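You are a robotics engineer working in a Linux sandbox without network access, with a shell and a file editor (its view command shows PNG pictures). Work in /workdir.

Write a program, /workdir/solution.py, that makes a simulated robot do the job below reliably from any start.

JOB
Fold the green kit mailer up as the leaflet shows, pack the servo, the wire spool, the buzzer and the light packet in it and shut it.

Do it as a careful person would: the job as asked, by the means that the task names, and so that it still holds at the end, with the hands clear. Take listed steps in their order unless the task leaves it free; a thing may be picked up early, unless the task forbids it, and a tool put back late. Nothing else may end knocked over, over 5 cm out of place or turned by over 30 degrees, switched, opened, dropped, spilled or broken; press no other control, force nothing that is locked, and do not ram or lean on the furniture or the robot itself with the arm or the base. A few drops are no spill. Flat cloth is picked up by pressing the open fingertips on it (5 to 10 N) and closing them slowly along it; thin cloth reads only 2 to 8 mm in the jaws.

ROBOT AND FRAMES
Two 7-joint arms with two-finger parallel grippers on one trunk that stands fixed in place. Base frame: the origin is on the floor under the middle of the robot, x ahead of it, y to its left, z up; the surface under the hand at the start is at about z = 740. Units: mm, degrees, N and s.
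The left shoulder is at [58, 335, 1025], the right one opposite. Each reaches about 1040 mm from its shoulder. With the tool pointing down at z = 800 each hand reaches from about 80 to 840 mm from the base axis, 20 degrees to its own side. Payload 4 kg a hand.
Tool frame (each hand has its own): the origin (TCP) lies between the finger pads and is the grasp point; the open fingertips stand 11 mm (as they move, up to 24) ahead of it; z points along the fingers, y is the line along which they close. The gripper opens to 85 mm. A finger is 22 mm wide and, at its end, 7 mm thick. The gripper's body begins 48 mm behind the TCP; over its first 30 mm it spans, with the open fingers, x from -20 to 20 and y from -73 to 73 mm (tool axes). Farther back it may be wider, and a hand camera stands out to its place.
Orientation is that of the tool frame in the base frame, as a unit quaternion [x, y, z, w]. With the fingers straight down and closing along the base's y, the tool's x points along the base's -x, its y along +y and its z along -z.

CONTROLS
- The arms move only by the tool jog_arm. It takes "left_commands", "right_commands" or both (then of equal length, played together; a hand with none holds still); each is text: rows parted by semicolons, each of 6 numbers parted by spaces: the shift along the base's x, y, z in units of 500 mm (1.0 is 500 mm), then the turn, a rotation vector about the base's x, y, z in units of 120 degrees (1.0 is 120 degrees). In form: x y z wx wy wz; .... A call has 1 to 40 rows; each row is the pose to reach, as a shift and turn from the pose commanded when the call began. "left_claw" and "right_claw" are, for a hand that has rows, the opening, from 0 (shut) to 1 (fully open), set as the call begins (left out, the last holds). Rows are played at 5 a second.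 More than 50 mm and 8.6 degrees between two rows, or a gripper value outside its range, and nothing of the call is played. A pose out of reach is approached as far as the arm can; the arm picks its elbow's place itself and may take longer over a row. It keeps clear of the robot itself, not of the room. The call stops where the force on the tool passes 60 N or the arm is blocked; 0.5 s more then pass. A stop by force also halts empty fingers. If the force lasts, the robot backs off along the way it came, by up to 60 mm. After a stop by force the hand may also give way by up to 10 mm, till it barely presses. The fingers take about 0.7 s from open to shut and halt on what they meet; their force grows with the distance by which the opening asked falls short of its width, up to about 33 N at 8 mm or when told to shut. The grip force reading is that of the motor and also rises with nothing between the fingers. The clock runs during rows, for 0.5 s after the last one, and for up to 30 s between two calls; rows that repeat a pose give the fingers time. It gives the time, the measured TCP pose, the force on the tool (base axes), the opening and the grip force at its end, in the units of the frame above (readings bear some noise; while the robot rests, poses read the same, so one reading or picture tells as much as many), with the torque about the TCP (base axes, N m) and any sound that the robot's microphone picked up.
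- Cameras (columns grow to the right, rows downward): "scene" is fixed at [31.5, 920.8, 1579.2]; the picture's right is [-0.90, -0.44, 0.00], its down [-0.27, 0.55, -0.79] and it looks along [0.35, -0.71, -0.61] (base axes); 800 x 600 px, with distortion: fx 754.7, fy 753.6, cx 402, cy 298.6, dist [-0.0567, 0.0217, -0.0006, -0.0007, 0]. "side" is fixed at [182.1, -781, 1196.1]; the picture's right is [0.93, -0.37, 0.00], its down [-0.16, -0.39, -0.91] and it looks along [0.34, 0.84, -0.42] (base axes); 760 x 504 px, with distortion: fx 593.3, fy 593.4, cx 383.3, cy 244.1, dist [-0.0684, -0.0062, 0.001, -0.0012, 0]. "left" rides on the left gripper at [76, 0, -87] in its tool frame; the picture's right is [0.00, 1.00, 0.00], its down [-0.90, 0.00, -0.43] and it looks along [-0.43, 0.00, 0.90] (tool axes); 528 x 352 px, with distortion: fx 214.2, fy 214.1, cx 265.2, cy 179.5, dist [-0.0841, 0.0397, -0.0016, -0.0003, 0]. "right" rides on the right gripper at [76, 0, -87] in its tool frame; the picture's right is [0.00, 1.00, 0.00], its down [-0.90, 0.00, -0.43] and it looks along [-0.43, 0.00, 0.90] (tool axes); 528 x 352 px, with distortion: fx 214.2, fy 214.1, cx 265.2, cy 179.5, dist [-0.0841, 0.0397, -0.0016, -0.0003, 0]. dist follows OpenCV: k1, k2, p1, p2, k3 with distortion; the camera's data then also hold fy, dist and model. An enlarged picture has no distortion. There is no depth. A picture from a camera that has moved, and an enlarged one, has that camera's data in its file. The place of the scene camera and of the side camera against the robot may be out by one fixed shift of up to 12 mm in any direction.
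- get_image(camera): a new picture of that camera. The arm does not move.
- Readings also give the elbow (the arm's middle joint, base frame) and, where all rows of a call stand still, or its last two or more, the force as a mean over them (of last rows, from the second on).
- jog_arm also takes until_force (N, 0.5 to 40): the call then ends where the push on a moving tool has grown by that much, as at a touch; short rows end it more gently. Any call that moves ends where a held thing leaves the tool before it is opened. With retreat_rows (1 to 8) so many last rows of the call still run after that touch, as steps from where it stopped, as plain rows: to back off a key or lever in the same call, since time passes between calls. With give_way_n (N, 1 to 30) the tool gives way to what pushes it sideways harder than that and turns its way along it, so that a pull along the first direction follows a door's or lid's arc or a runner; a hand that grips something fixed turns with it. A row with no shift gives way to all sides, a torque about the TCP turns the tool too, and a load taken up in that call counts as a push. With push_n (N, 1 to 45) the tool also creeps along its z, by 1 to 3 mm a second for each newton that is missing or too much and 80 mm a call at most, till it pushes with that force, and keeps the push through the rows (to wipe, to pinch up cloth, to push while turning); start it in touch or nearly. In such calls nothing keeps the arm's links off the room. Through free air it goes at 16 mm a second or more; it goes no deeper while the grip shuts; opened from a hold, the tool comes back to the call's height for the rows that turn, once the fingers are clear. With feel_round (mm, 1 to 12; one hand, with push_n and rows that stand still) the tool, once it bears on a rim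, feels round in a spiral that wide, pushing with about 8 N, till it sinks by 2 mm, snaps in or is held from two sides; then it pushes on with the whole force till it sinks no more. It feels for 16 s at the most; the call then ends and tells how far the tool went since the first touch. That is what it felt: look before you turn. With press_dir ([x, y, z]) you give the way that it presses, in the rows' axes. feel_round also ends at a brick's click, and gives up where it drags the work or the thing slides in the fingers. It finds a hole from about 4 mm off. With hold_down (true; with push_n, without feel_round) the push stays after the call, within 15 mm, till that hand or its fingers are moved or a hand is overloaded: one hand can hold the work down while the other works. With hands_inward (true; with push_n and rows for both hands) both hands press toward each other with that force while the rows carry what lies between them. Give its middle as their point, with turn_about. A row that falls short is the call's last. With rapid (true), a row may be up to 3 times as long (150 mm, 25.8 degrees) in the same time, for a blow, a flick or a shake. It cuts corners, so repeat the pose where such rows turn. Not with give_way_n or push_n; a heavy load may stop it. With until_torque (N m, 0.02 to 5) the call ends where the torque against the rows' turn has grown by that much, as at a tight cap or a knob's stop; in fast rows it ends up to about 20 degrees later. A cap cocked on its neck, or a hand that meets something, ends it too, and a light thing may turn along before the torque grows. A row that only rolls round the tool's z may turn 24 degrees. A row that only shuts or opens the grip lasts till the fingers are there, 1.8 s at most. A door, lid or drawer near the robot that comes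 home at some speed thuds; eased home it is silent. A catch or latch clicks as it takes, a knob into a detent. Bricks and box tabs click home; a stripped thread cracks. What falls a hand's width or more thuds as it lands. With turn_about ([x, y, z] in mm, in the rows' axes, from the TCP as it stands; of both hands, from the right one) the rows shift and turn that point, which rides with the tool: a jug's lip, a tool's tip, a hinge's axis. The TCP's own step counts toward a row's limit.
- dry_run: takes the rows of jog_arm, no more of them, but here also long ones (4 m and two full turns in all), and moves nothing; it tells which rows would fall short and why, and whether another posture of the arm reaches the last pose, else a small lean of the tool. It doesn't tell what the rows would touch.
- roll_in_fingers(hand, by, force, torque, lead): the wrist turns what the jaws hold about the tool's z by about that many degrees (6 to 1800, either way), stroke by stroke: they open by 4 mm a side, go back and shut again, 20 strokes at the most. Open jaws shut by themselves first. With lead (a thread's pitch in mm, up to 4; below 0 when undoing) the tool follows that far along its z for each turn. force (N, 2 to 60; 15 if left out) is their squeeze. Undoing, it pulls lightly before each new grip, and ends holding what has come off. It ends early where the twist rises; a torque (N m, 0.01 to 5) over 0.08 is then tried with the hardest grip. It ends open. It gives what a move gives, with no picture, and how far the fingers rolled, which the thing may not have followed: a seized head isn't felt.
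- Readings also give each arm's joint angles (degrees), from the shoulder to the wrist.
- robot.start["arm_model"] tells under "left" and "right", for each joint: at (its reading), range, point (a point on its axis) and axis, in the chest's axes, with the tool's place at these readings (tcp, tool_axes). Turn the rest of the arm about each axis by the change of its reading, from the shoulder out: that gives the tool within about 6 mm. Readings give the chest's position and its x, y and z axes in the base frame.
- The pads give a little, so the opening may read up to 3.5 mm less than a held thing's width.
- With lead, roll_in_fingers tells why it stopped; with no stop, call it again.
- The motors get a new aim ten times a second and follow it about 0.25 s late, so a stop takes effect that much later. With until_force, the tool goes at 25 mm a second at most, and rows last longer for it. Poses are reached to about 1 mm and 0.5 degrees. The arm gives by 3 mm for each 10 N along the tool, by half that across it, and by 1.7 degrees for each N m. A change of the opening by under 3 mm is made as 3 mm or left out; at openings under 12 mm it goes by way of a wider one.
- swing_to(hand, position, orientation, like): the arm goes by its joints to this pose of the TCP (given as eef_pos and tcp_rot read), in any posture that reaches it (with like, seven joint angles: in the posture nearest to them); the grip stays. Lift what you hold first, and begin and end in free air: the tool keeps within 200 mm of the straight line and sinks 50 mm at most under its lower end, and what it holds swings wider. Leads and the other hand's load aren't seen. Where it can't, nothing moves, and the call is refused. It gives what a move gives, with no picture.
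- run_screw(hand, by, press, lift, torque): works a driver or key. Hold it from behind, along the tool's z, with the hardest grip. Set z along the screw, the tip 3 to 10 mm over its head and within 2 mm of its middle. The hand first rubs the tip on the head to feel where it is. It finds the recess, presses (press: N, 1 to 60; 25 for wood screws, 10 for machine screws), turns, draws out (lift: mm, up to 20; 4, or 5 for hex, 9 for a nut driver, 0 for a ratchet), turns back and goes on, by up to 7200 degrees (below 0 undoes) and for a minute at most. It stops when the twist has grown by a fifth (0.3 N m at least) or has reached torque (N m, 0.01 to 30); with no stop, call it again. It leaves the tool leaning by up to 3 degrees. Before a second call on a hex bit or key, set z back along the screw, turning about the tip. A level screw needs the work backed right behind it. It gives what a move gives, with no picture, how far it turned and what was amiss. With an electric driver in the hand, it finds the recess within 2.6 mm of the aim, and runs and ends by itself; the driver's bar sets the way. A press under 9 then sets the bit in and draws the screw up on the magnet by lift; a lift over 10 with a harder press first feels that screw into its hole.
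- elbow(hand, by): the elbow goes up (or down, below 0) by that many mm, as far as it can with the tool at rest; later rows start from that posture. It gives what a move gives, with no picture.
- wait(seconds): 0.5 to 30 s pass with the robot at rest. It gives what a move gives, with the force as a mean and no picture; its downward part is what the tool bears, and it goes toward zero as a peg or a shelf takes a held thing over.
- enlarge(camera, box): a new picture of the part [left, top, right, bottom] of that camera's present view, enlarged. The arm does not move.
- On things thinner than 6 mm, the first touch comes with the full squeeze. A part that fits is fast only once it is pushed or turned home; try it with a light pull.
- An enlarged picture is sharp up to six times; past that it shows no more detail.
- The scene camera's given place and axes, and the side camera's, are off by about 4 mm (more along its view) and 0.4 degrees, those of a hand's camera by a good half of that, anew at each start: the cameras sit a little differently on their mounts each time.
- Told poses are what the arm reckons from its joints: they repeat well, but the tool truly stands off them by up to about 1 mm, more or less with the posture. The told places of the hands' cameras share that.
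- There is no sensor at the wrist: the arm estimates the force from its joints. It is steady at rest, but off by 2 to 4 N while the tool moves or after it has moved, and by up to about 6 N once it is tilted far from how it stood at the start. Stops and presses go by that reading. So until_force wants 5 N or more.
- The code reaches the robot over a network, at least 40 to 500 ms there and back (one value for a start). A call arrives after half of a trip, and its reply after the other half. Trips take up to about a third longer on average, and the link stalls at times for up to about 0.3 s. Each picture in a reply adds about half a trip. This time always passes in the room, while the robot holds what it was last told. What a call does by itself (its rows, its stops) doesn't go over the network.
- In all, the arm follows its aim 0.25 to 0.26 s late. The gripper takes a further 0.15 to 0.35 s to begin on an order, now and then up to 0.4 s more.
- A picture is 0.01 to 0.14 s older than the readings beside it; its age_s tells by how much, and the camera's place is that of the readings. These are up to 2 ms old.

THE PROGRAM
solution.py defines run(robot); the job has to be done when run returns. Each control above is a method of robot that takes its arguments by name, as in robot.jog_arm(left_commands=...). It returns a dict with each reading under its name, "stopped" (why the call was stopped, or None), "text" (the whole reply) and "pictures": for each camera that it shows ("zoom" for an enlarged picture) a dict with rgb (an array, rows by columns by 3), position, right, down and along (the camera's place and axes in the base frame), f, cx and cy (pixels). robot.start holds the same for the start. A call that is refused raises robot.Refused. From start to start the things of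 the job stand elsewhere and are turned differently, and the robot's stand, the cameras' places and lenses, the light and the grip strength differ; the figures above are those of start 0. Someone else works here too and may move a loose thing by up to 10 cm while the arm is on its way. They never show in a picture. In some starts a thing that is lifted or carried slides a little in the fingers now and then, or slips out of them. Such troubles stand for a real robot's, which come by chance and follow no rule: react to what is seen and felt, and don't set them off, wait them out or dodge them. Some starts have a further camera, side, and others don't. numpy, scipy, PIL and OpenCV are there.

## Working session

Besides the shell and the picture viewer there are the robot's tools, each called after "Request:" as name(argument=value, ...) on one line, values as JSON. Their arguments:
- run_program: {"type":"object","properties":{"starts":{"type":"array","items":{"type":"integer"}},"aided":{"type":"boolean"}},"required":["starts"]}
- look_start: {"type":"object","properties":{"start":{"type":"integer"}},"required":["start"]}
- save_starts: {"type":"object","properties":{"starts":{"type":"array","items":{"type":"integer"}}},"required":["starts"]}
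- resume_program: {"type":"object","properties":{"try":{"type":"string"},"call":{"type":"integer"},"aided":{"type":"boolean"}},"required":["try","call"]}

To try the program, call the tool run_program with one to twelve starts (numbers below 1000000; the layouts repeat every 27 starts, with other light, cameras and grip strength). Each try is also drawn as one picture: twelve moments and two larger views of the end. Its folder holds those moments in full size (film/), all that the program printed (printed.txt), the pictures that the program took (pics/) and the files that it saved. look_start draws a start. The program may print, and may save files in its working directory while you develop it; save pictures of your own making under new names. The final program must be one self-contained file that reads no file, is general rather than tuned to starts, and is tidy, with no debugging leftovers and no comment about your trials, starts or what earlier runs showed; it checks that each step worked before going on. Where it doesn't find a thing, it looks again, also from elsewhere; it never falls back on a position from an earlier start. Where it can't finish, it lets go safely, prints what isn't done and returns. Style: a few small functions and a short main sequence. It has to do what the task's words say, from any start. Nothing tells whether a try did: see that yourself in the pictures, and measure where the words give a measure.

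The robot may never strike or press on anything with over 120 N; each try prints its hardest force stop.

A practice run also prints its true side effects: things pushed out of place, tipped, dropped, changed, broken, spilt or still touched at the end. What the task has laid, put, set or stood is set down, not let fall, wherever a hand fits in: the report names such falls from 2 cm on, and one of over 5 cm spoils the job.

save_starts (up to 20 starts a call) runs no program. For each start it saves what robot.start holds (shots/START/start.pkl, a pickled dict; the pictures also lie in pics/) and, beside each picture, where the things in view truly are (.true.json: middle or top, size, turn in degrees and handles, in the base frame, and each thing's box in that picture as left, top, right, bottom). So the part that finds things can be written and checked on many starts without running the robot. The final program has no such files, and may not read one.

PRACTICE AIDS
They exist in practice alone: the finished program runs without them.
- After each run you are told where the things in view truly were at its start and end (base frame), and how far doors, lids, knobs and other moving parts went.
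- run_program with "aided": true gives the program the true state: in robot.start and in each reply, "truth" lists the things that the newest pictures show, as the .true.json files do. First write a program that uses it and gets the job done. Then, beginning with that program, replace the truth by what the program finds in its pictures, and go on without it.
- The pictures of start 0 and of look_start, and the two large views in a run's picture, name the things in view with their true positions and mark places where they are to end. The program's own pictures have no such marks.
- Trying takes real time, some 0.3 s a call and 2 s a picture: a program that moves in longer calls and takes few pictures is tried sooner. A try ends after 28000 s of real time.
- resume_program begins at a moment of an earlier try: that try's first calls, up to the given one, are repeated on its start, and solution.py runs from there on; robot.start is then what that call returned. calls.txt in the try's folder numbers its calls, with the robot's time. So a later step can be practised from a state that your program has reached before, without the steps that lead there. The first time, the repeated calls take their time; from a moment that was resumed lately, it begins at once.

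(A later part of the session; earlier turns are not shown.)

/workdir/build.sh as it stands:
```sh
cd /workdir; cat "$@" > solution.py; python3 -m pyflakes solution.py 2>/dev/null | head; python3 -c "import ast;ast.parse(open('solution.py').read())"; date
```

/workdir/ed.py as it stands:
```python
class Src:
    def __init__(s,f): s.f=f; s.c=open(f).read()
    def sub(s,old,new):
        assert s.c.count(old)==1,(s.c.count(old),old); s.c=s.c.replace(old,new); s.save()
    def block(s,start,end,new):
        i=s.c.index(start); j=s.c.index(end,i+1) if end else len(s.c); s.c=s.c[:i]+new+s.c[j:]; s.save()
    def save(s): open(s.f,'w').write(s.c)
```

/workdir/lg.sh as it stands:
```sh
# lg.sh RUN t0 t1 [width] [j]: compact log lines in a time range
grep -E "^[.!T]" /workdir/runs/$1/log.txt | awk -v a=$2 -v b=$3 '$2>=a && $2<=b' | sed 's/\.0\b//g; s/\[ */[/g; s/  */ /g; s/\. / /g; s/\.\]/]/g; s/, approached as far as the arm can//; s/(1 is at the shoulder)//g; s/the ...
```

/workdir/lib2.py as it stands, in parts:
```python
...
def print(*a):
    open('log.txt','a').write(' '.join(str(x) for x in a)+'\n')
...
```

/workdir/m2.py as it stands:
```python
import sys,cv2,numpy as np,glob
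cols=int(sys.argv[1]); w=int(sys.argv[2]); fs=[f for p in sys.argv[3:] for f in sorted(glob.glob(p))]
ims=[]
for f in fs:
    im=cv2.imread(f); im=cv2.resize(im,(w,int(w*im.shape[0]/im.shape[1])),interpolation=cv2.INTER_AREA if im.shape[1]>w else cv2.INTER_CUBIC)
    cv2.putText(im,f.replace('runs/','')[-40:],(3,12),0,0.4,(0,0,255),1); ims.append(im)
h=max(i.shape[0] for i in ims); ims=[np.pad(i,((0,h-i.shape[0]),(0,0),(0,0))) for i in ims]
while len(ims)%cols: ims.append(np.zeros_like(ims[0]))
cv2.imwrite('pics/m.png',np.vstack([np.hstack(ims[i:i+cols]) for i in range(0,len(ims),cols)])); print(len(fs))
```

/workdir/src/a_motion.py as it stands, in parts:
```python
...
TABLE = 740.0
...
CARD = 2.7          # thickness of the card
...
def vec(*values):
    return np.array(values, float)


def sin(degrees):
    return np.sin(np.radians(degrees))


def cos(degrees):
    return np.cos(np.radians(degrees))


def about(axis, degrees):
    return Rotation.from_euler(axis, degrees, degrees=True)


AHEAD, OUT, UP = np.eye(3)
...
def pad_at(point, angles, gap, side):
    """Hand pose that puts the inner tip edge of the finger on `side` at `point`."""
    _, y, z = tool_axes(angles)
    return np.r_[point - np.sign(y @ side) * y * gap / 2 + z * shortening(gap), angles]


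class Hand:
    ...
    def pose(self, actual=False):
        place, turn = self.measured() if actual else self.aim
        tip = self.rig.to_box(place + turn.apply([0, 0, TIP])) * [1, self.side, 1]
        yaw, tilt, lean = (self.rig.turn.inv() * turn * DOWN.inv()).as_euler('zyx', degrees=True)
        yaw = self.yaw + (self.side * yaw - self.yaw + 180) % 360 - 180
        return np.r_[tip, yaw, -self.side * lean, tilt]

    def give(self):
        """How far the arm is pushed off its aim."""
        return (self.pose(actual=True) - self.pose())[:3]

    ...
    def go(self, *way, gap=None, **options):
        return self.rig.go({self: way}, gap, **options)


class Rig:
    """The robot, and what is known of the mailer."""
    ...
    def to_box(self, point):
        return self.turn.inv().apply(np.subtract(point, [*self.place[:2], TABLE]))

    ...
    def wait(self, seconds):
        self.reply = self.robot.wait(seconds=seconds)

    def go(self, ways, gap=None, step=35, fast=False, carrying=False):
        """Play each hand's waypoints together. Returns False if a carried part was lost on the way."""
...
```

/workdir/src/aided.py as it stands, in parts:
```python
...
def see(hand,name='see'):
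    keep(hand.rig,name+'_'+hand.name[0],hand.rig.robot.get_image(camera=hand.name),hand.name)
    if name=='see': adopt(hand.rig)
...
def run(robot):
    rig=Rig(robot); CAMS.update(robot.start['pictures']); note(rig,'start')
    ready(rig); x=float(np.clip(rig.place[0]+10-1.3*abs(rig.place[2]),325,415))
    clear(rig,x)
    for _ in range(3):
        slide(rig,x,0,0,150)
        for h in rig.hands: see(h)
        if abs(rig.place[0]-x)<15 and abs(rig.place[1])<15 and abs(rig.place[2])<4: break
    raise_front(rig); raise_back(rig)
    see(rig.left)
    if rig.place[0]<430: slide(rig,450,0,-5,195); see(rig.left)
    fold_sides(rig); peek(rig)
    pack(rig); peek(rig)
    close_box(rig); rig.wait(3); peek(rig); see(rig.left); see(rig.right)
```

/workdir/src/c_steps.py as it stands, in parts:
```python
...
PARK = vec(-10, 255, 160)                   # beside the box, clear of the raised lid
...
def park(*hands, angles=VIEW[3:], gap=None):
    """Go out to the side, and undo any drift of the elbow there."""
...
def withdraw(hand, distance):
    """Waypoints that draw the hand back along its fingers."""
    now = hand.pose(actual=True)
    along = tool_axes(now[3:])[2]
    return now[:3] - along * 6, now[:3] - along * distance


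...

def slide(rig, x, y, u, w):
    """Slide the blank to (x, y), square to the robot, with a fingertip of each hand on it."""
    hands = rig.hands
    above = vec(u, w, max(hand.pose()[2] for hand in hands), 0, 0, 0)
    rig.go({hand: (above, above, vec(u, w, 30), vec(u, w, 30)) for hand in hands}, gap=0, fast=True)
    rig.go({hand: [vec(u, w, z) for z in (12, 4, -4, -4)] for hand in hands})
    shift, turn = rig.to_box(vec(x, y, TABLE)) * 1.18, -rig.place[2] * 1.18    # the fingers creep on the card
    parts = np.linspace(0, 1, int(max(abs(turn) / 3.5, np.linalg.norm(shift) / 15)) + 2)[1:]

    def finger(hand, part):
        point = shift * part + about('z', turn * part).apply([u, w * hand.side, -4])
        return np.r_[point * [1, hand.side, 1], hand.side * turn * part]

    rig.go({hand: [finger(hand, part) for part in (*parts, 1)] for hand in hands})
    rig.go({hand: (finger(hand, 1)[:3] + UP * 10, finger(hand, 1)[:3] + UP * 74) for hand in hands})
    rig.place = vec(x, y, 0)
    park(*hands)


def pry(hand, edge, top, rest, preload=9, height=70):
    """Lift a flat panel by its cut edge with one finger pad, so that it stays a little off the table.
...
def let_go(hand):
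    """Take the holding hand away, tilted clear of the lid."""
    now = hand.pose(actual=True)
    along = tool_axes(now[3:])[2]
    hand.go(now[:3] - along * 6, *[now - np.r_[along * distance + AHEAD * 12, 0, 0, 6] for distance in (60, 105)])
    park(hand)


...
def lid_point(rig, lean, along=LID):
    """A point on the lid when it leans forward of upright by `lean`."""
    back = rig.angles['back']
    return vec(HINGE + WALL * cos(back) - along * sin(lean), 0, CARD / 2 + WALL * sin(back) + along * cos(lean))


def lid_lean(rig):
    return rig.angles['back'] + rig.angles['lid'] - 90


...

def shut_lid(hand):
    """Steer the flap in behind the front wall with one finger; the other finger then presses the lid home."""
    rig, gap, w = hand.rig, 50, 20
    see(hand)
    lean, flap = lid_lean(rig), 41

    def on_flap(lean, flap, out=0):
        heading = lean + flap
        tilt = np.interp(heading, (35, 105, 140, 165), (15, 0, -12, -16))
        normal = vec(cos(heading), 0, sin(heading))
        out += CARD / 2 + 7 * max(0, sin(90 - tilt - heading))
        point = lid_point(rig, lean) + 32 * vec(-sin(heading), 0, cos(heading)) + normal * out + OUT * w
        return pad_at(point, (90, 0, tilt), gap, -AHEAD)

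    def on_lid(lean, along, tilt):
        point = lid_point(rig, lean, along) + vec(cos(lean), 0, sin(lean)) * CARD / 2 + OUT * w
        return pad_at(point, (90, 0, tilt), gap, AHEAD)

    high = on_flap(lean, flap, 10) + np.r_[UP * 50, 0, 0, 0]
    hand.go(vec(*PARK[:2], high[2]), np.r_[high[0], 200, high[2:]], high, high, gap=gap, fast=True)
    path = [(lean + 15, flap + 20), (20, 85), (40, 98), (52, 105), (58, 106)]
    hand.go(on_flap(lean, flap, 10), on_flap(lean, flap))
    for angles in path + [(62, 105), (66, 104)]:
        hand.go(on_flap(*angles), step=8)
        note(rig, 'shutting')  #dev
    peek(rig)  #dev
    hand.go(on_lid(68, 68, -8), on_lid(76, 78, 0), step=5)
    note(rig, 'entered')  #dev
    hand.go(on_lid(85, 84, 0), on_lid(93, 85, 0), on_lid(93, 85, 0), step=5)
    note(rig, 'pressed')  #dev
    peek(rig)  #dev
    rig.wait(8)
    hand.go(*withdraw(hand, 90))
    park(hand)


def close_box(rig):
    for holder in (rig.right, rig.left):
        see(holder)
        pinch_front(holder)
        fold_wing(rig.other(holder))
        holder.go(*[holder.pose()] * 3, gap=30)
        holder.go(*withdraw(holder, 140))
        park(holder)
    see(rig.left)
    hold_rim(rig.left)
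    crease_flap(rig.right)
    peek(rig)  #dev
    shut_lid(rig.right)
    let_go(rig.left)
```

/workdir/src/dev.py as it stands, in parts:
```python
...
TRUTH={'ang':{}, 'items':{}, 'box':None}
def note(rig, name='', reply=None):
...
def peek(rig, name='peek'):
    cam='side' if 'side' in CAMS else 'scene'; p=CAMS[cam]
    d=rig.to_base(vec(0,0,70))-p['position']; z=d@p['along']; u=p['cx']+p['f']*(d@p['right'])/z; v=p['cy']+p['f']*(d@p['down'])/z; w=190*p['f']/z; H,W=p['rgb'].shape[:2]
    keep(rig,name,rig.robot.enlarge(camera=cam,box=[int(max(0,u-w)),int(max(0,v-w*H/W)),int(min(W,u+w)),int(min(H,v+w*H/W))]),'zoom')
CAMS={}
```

```bash
cd /workdir; python3 - <<'E'
from ed import Src
c=Src('src/c_steps.py')
c.block("def shut_lid","def close_box",'''def shut_lid(hand):
    """Steer the flap in behind the front wall with one finger; the other finger then presses the lid home."""
    rig, gap, w = hand.rig, 50, 20
    see(hand)
    lean, flap = lid_lean(rig), 41

    def on_flap(lean, flap, out=0):
        heading = lean + flap
        tilt = np.interp(heading, (35, 105, 140, 165), (15, 0, -12, -16))
        normal = vec(cos(heading), 0, sin(heading))
        out += CARD / 2 + 7 * max(0, sin(90 - tilt - heading))
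        point = lid_point(rig, lean) + 38 * vec(-sin(heading), 0, cos(heading)) + normal * out + OUT * w
        return pad_at(point, (90, 0, tilt), gap, -AHEAD)

    def on_lid(lean, along, tilt):
        point = lid_point(rig, lean, along) + vec(cos(lean), 0, sin(lean)) * CARD / 2 + OUT * w
        return pad_at(point, (90, 0, tilt), gap, AHEAD)

    high = on_flap(lean, flap, 10) + np.r_[UP * 50, 0, 0, 0]
    hand.go(vec(*PARK[:2], high[2]), np.r_[high[0], 200, high[2:]], high, high, gap=gap, fast=True)
    hand.go(on_flap(lean, flap, 10), on_flap(lean, flap), on_flap(lean + 8, 60), on_flap(18, 84), step=8)
    note(rig, 'shutting')  #dev
    for angles in (34, 100), (46, 109), (53, 112), (59, 111), (64, 108):
        firm = on_flap(*angles) - np.r_[hand.give()[0], np.zeros(5)]
        hand.go(firm, firm, step=6)
        note(rig, 'shutting')  #dev
    peek(rig)  #dev
    hand.go(on_lid(70, 66, -10), on_lid(78, 78, 0), step=5)
    note(rig, 'entered')  #dev
    hand.go(on_lid(85, 84, 0), on_lid(95, 85, 0), on_lid(95, 85, 0), step=5)
    note(rig, 'pressed')  #dev
    peek(rig)  #dev
    rig.wait(10)
    hand.go(*withdraw(hand, 30))
    note(rig, 'free')  #dev
    peek(rig)  #dev
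    hand.go(*withdraw(hand, 90))
    park(hand)


''')
c.block("def slide","def pry",'''def slide(rig, x, y, u, w):
    """Slide the blank to (x, y), square to the robot, with a fingertip of each hand on it."""
    hands = rig.hands
    above = vec(u, w, max(hand.pose()[2] for hand in hands), 0, 0, 12)
    rig.go({hand: (above, above, vec(u, w, 30), vec(u, w, 30)) for hand in hands}, gap=0, fast=True)
    rig.go({hand: [vec(u, w, z) for z in (14, 6, -2, -2)] for hand in hands})
    shift, turn = rig.to_box(vec(x, y, TABLE)) * 1.18, -rig.place[2] * 1.18    # the fingers creep on the card
    parts = np.linspace(0, 1, int(max(abs(turn) / 2.5, np.linalg.norm(shift) / 9)) + 2)[1:]

    def finger(hand, part):
        point = shift * part + about('z', turn * part).apply([u, w * hand.side, -2])
        return np.r_[point * [1, hand.side, 1], hand.side * turn * part]

    rig.go({hand: [finger(hand, part) for part in (*parts, 1)] for hand in hands})
    rig.go({hand: (finger(hand, 1)[:3] + UP * 10, finger(hand, 1)[:3] + UP * 74) for hand in hands})
    rig.place = vec(x, y, 0)
    park(*hands)


''')
d=Src('src/aided.py'); d.sub("slide(rig,450,0,-5,195)","slide(rig,450,0,-12,195)")
E
cat > exp.py <<'E'
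def run(robot):
    rig=Rig(robot); CAMS.update(pickle.load(open('/workdir/shots/7/start.pkl','rb'))['pictures']); rig.place=vec(453,-8,0)
    TRUTH['ang'].update(BW=89,L=-5)
    shut_lid(rig.right); let_go(rig.left); rig.wait(5); see(rig.left); see(rig.right); rig.wait(20); see(rig.left)
E
grep -E "see_r" runs/044_start7/log.txt | tail -3; python3 - <<'E'
import pickle
for n in ('s45_see_r','s44_peek'):
    d=pickle.load(open('/workdir/runs/044_start7/%s.pkl'%n,'rb')); print(d['ang'],d['angles'],list(d['truth']))
E
cp shots/7/start.pkl /tmp/start7.pkl; ./build.sh src/a_motion.py src/c_steps.py src/dev.py src/aided.py exp.py
```

```text
T 670 see_r : box 452 -7 yaw 0; ser(25 -35 12); wir(25 28 13); buz(-19 46 11); lig(-21 -22 12); LOW 90; LWT 84; LFE 90; LIW 96; LBE 90; LLW 91; FW 90; BW 89; RLW 93
T 692 see_r : box 453 -8 yaw 0; ser(25 -35 12); wir(25 28 13); buz(-19 46 11); lig(-21 -22 12); LOW 90; LWT 84; LFE 90; LIW 95; LBE 90; LLW 91; FW 90; BW 89; RLW 93
T 734 see_r : box 454 -8 yaw 1; ser(24 -34 12); wir(24 28 13); buz(-19 46 11); lig(-21 -21 12); RWT 81; LWT 84; RLW 93; LLW 91; ROW 90; LOW 90; RFE 90; RIW 98; LIW 95; LFE 90
{'RLW': 92.8, 'RBE': 89.5, 'RIW': 98.2, 'RWT': 81.1, 'ROW': 89.6, 'LLW': 91.2, 'LIW': 95.4, 'LBE': 90.1, 'L': -1.9, 'LWT': 83.9, 'LOW': 90.4, 'BW': 88.9, 'TF': 77.6, 'LFE': 90.1, 'RFE': 89.5, 'FW': 90.1} {'back': 89.2, 'lid': -2.0, 'flap': -0.0} ['box', 'servo', 'wire spool', 'buzzer', 'light packet', 'LOW', 'LWT', 'LFE', 'LIW', 'LBE', 'LLW', 'FW', 'BW', 'L', 'RLW']
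{'RLW': 92.8, 'RBE': 89.5, 'RIW': 98.2, 'RWT': 81.1, 'ROW': 89.6, 'LLW': 91.2, 'LIW': 95.4, 'LBE': 90.1, 'L': -1.9, 'LWT': 83.9, 'LOW': 90.4, 'BW': 88.9, 'TF': 77.6, 'LFE': 90.1, 'RFE': 89.5, 'FW': 90.1} {'back': 89.2, 'lid': -2.0, 'flap': -0.0} ['box', 'servo', 'wire spool', 'buzzer', 'light packet', 'LOW', 'LWT', 'LFE', 'LIW', 'LBE', 'LLW', 'FW', 'BW', 'L', 'RLW']
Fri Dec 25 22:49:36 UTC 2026
```

```bash
cd /workdir; python3 - <<'E'
import pickle,numpy as np
p=pickle.load(open('shots/7/start.pkl','rb'))['pictures']; cam='side' if 'side' in p else 'scene'; p=p[cam]
d={k:(list(map(float,p[k])) if np.ndim(p[k]) else float(p[k])) for k in ('position','right','down','along','f','cx','cy')}
open('cams7.py','w').write("CAMS['%s']={k:np.array(v) for k,v in %r.items()}; CAMS['%s']['rgb']=np.zeros(%r)\n"%(cam,d,cam,p['rgb'].shape))
E
cat > exp.py <<'E'
def run(robot):
    rig=Rig(robot); rig.place=vec(453,-8,0)
    TRUTH['ang'].update(BW=89,L=-2)
    shut_lid(rig.right); let_go(rig.left); rig.wait(5); see(rig.left); see(rig.right); rig.wait(20); see(rig.left)
E
./build.sh src/a_motion.py src/c_steps.py src/dev.py src/aided.py cams7.py exp.py; python3 fake.py 7 2>&1 | tail -3
```

```text
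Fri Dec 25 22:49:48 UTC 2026
69.6 14
```

Request:
resume_program(try="044_start7", call=302, aided=true)

```text
start 7: the program ran to its end; ended at 762 s after 24 calls; force stops 0; side effects: none; picture: runs/045_start7/film.png
truly, at the start (base frame, mm): green kit mailer middle [362.0, 75.0, 741.0], turned -94.0 degrees; servo middle [482.0, 383.0, 749.0], turned -99.0 degrees; green kit mailer inside top [366.0, 74.0, 743.0], turned -94.0 degrees; wire spool middle [525.0, 263.0, 750.0], turned 125.0 degrees; buzzer middle [394.0, -276.0, 748.0], turned -99.0 degrees; light packet middle [525.0, -252.0, 749.0], turned 5.0 degrees; green kit mailer right lid wing middle [529.0, -46.0, 741.0], turned to 0.0 degrees (shut 90.0, open 0.0); green kit mailer right back ear middle [441.0, -51.0, 741.0], turned to 0.0 degrees (shut 90.0, open 0.0); green kit mailer right inner wall middle [349.0, -124.0, 741.0], turned to 0.0 degrees (shut 90.0, open 0.0); green kit mailer right wall top middle [351.0, -90.0, 741.0], turned to 0.0 degrees (shut 90.0, open 0.0); green kit mailer right outer wall middle [354.0, -55.0, 741.0], turned to -0.0 degrees (shut 90.0, open 0.0); green kit mailer left lid wing middle [543.0, 174.0, 741.0], turned to 0.0 degrees (shut 90.0, open 0.0); green kit mailer left inner wall middle [374.0, 273.0, 741.0], turned to 0.0 degrees (shut 90.0, open 0.0); green kit mailer left back ear middle [456.0, 189.0, 741.0], turned to 0.0 degrees (shut 90.0, open 0.0); green kit mailer lid middle [536.0, 64.0, 741.0], turned to -0.0 degrees (shut 90.0, open 0.0); green kit mailer left wall top middle [372.0, 239.0, 741.0], turned to 0.0 degrees (shut 90.0, open 0.0)
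truly, at the end (base frame, mm): green kit mailer middle [451.0, -4.0, 741.0], turned -89.0 degrees; servo middle [476.0, -38.0, 752.0], turned -91.0 degrees; green kit mailer inside top [455.0, -4.0, 743.0], turned -89.0 degrees; wire spool middle [476.0, 24.0, 753.0], turned 125.0 degrees; buzzer middle [431.0, 42.0, 751.0], turned -97.0 degrees; light packet middle [430.0, -26.0, 752.0], turned 90.0 degrees; green kit mailer left wall top middle [450.0, 91.0, 805.0], turned to 84.4 degrees (shut 90.0, open 0.0); green kit mailer right wall top middle [453.0, -99.0, 805.0], turned to 81.1 degrees (shut 90.0, open 0.0); green kit mailer left outer wall middle [450.0, 94.0, 773.0], turned to 89.6 degrees (shut 90.0, open 0.0); green kit mailer left front ear middle [418.0, 91.0, 772.0], turned to 89.5 degrees (shut 90.0, open 0.0); green kit mailer left inner wall middle [450.0, 87.0, 774.0], turned to 94.9 degrees (shut 90.0, open 0.0); green kit mailer left lid wing middle [451.0, 82.0, 779.0], turned to 91.2 degrees (shut 90.0, open 0.0); green kit mailer left back ear middle [481.0, 91.0, 771.0], turned to 89.5 degrees (shut 90.0, open 0.0); green kit mailer right outer wall middle [453.0, -103.0, 773.0], turned to 89.6 degrees (shut 90.0, open 0.0); green kit mailer right front ear middle [421.0, -100.0, 772.0], turned to 89.5 degrees (shut 90.0, open 0.0); green kit mailer right inner wall middle [453.0, -95.0, 775.0], turned to 98.2 degrees (shut 90.0, open 0.0)
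truly, parts that move: green kit mailer right lid wing turns from 90 (shut) to 0 (open) degrees: 0 at the start, -0.9 to 160.4 on the way, 92.7 at the end; green kit mailer right back ear turns from 90 (shut) to 0 (open) degrees: 0 at the start, -70.7 to 145.4 on the way, 89.5 at the end; green kit mailer right inner wall turns from 90 (shut) to 0 (open) degrees: 0 at the start, 0 to 109.8 on the way, 98.2 at the end; green kit mailer right wall top turns from 90 (shut) to 0 (open) degrees: 0 at the start, -0.3 to 91.3 on the way, 81.1 at the end; green kit mailer right outer wall turns from 90 (shut) to 0 (open) degrees: -0 at the start, -0.1 to 90.4 on the way, 89.6 at the end; green kit mailer left lid wing turns from 90 (shut) to 0 (open) degrees: 0 at the start, 0 to 158.3 on the way, 91.2 at the end; green kit mailer left inner wall turns from 90 (shut) to 0 (open) degrees: 0 at the start, 0 to 99.7 on the way, 94.9 at the end; green kit mailer left back ear turns from 90 (shut) to 0 (open) degrees: 0 at the start, -70.7 to 144.2 on the way, 89.5 at the end
```

```bash
cd /workdir; ./lg.sh 045_start7 668 790 150 | sed 's/LOW 90; //; s/LFE 90; //; s/LBE 90; //; s/LWT 84; //; s/LIW 95; //';  python3 m2.py 3 500 runs/045_start7/s0[2-7]*.png
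```

```text
T 692 see_r : box 453 -8 yaw 0; LLW 91; FW 90; BW 89; RLW 93
 698 shut_lid r 74.6 19.1 252.8 90 0 15 F[-1 0 -1] e[-1 -0.9 -0.6] g50
 702 shut_lid r 10 19.4 159.2 90 0 1 F[-1 -2 4] e[-1.5 -0.6 1.4] g50
T 702 shutting : box 453 -8 yaw 0; TF 71; L 24; LLW 91; RLW 93; RWT 81
 704 shut_lid r -7.5 19.7 131.3 90 0 -10 F[-4 -1 4] e[-2.9 -0.3 1 ] g50
T 704 shutting : box 453 -8 yaw 0; TF 96; L 39; LLW 91; RLW 93; RWT 81
 705 shut_lid r -13.5 19.9 109.6 90 0 -14 F[-4 0 2] e[-3.6 -0.1 0.4] g51
T 705 shutting : box 453 -8 yaw 0; TF 110; L 51; LLW 91; RLW 93; RWT 81
 707 shut_lid r -15.4 20 97.5 90 0 -15 F[-5 0 2] e[-3.6 0 0.3] g51
T 707 shutting : box 453 -8 yaw 0; TF 116; L 58; LLW 91; RLW 93; RWT 81
 708 shut_lid r -18.2 19.9 86.7 90 0 -15 F[-4 -2 2] e[-3.3 -0.1 -0.3] g51
T 708 shutting : box 453 -8 yaw 0; TF 115; L 65; LLW 91; RLW 93; FW 90
 709 shut_lid r -22.1 20.4 78.1 90 0 -16 F[-5 -1 0] e[-3.6 0.4 -0.3] g51
T 709 shutting : box 453 -8 yaw 0; TF 109; L 70; LLW 91; FW 90; RLW 93
T 709 peek : box 453 -8 yaw 0; TF 109; L 70; LLW 91; FW 90; RLW 93
 711 shut_lid r -43.8 20 79.1 90 0 0 F[0 1 1] e[-0.5 -0 0.6] g50
T 711 entered : box 453 -8 yaw 0; TF 101; LLW 91; L 76; FW 90; RLW 93
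 713 shut_lid r -51.7 19.6 58.9 90 0 -0 F[0 0 7] e[0.3 -0.4 4 ] g50
T 713 pressed : box 453 -8 yaw 0; FW 89; TF 88; LLW 91; L 91; RFE 90
T 713 peek : box 453 -8 yaw 0; FW 89; TF 88; LLW 91; L 91; RFE 90
 725 shut_lid r -53 19.9 88.4 90 0 0 F[0 -1 -1] e[-1.1 -0.1 -0.5] g50
T 725 free : box 453 -9 yaw 0; LLW 91; L 91; FW 89; TF 88; RWT 81
T 725 peek : box 453 -9 yaw 0; LLW 91; L 91; FW 89; TF 88; RWT 81
 727 shut_lid r -53.8 20.1 178.2 90 0 0 F[0 0 -2] e[-0.9 -0.4 -0.2] g50
 732 park r -10.7 255 160.2 0 35 0 F[-1 -2 -2] e[-0.7 -0 0.2] g50
! 733 let_go l -29 181.6 109.6 0 30 -6 F[-1 1 -1] e[-1.7 1.9 -10.5] g85
 735 park l -11.3 257 149.6 0 33 0 F[0 0 -1] e[0 0 0] g85
T 741 see_l : box 451 -4 yaw 1; RWT 81; LLW 91; ROW 90; RFE 90; RIW 98
T 741 see_r : box 451 -4 yaw 1; RWT 81; LLW 91; ROW 90; RFE 90; RIW 98
T 762 see_l : box 451 -4 yaw 1; RWT 81; LLW 91; ROW 90; RFE 90; RIW 98
6
```

View /workdir/pics/m.png

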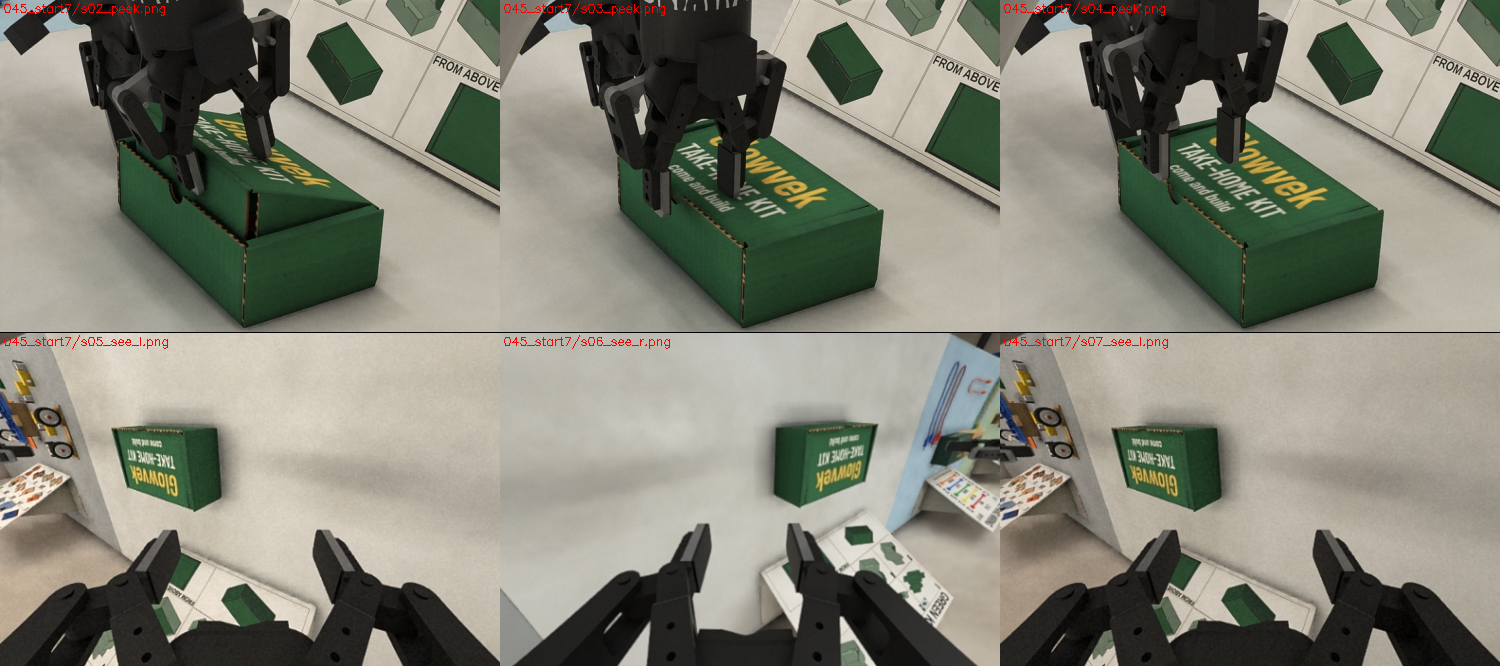

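```bash
cd /workdir && ls && wc -l src/* && cat src/a_motion.py
```

```text
build.sh
cams7.py
ed.py
exp.py
fake.py
gshape.py
items.py
jl.py
last.sh
lg.sh
lib0.py
lib1.py
lib2.py
m2.py
mont.py
ortho.py
pics
runs
shots
solution.py
src
start0
steps.py
steps_a.py
steps_b.py
t_truth.py
tl.sh
  200 src/a_motion.py
   55 src/aided.py
  500 src/c_steps.py
   35 src/dev.py
  790 total
"""Fold the green kit mailer, pack the four parts and shut it.

Lengths are mm, angles degrees. The box frame has its origin on the table under the middle of the
mailer's floor, u towards the lid, v to the left and z up. Each hand works in its own mirror image
of that frame (w points to the hand's own side), so one routine serves both sides of the box.
"""
import re

import cv2
import numpy as np
from scipy.spatial.transform import Rotation

TABLE = 740.0
TIP = 24.0          # shut fingertips, ahead of the TCP
WRIST = 333.0       # middle of the wrist, behind them
SHOULDER = np.array([58.0, 335.0, 1025.0])
CARD = 2.7          # thickness of the card
HINGE = 56.5        # front and back creases, from the middle of the floor
WALL = 63.5         # height of a wall
LID = 109.0         # depth of the lid
DOWN = Rotation.from_quat([0, 1, 0, 0])
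ELBOW_OUT = [-20, 30, -50, 85, 24, 75, 146]     # posture that leaves the wrist room to turn inwards


class Failed(Exception):
    """A step could not be completed."""


def vec(*values):
    return np.array(values, float)


def sin(degrees):
    return np.sin(np.radians(degrees))


def cos(degrees):
    return np.cos(np.radians(degrees))


def about(axis, degrees):
    return Rotation.from_euler(axis, degrees, degrees=True)


AHEAD, OUT, UP = np.eye(3)


# ---------------------------------------------------------------- moving the hands

def tool_axes(angles):
    """Tool x, y and z in a hand's frame for (yaw, lean to its own side, tilt away from the robot)."""
    yaw, lean, tilt = angles
    return (about('zyx', [yaw, tilt, -lean]) * DOWN).as_matrix().T


def shortening(gap):
    """How far the fingertips draw back as the jaws open."""
    return 13 * (gap / 85) ** 2.3


def pad_at(point, angles, gap, side):
    """Hand pose that puts the inner tip edge of the finger on `side` at `point`."""
    _, y, z = tool_axes(angles)
    return np.r_[point - np.sign(y @ side) * y * gap / 2 + z * shortening(gap), angles]


class Hand:
    """One arm. Its pose is (u, w, z, yaw, lean, tilt) of the shut fingertips."""

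    def __init__(self, rig, name):
        self.rig, self.name = rig, name
        self.side = 1 if name == 'left' else -1
        self.yaw = 0.0
        self.aim = self.measured()

    def reading(self, key):
        return self.rig.reply[self.name + '_' + key]

    def measured(self):
        return vec(*self.reading('eef_pos')), Rotation.from_quat(self.reading('tcp_rot'))

    def to_base(self, pose):
        turn = about('zyx', [self.side * pose[3], pose[5], -self.side * pose[4]])
        turn = self.rig.turn * turn * DOWN
        return self.rig.to_base(pose[:3] * [1, self.side, 1]) - turn.apply([0, 0, TIP]), turn

    def pose(self, actual=False):
        place, turn = self.measured() if actual else self.aim
        tip = self.rig.to_box(place + turn.apply([0, 0, TIP])) * [1, self.side, 1]
        yaw, tilt, lean = (self.rig.turn.inv() * turn * DOWN.inv()).as_euler('zyx', degrees=True)
        yaw = self.yaw + (self.side * yaw - self.yaw + 180) % 360 - 180
        return np.r_[tip, yaw, -self.side * lean, tilt]

    def give(self):
        """How far the arm is pushed off its aim."""
        return (self.pose(actual=True) - self.pose())[:3]

    def force(self):
        return np.linalg.norm(self.reading('force'))

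    def gap(self):
        return self.reading('finger_gap')

    def reaches(self, pose):
        """Whether the wrist is at a comfortable distance from the shoulder in this pose."""
        wrist = self.rig.to_base((pose[:3] - tool_axes(pose[3:])[2] * WRIST) * [1, self.side, 1])
        return 285 < np.linalg.norm(wrist - SHOULDER * [1, self.side, 1]) < 705

    def rows(self, way, step):
        """Cut waypoints into rows; a short waypoint keeps the angles that it leaves out."""
        rows, last = [], self.pose()
        for point in way:
            point = np.r_[point, last[len(point):]]
            change = point - last
            count = max(np.linalg.norm(change[:3]) / step, np.abs(change[3:]).sum() / 8.3, 1)
            count = int(np.ceil(count - 1e-6))
            rows += [last + change * k / count for k in range(1, count + 1)]
            last = point
        return rows

    def text(self, rows):
        place, turn = self.aim
        steps = [np.r_[(p - place) / 500, (t * turn.inv()).as_rotvec(degrees=True) / 120]
                 for p, t in map(self.to_base, rows)]
        return ';'.join(' '.join('%.5f' % x for x in row) for row in steps)

    def swing(self, like):
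        """Take the posture nearest to these joint angles, with the tool where it is."""
        place, turn = self.aim
        try:
            self.rig.reply = self.rig.robot.swing_to(
                hand=self.name, position=list(place), orientation=list(turn.as_quat()), like=like)
        except self.rig.robot.Refused:
            return
        self.aim = self.measured()
        trace(self.rig, [self], None)  #dev

    def go(self, *way, gap=None, **options):
        return self.rig.go({self: way}, gap, **options)


class Rig:
    """The robot, and what is known of the mailer."""

    def __init__(self, robot):
        self.robot, self.reply = robot, robot.start
        self.place = vec(400, 0, 0)         # x, y and yaw of the box frame
        self.clicks = 0
        self.hands = self.left, self.right = Hand(self, 'left'), Hand(self, 'right')

    @property
    def turn(self):
        return about('z', self.place[2])

    def to_base(self, point):
        return self.turn.apply(point) + [*self.place[:2], TABLE]

    def to_box(self, point):
        return self.turn.inv().apply(np.subtract(point, [*self.place[:2], TABLE]))

    def other(self, hand):
        return self.right if hand is self.left else self.left

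    def wait(self, seconds):
        self.reply = self.robot.wait(seconds=seconds)

    def go(self, ways, gap=None, step=35, fast=False, carrying=False):
        """Play each hand's waypoints together. Returns False if a carried part was lost on the way."""
        rows = {hand: hand.rows(way, 65 if fast else step) for hand, way in ways.items()}
        count = max(map(len, rows.values()))
        rows = {hand: r + r[-1:] * (count - len(r)) for hand, r in rows.items()}
        call = {hand.name + '_commands': hand.text(r[:40]) for hand, r in rows.items()}
        if gap is not None:
            call.update({hand.name + '_claw': min(gap, 85) / 85 for hand in rows})
        self.reply = self.robot.jog_arm(**call, **({'rapid': True} if fast else {}))
        self.clicks += len(re.findall('click', self.reply['text']))
        stopped, done = self.reply['stopped'], min(count, 40)
        if stopped:
            found = re.search(r'stopped in row (\d+)', self.reply['text'])
            done = int(found[1]) if found else done
        rest = {hand: r[min(done, count - 1):] for hand, r in rows.items()}
        for hand in self.hands:
            if hand in rows:
                hand.aim, hand.yaw = hand.to_base(rows[hand][done - 1]), rows[hand][done - 1][3]
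            elif stopped:       # a stop slackens the hand that holds the box, too
                rest[hand] = [hand.pose()]
            short = hand.name + ' hand out of reach' in self.reply['text']
            astray = fast and hand in rows and hand.force() < 6 and np.linalg.norm(hand.give()) > 4
            if stopped or short or astray:
                hand.aim = hand.measured()
        trace(self, rows, stopped)  #dev
        if stopped and 'left the tool' not in self.reply['text']:
            raise Failed('the hand was stopped: %s' % stopped)
        if stopped and carrying:
            return False
        if stopped or done < count:
            return self.go(rest, None, step, fast, carrying)
        return True
```

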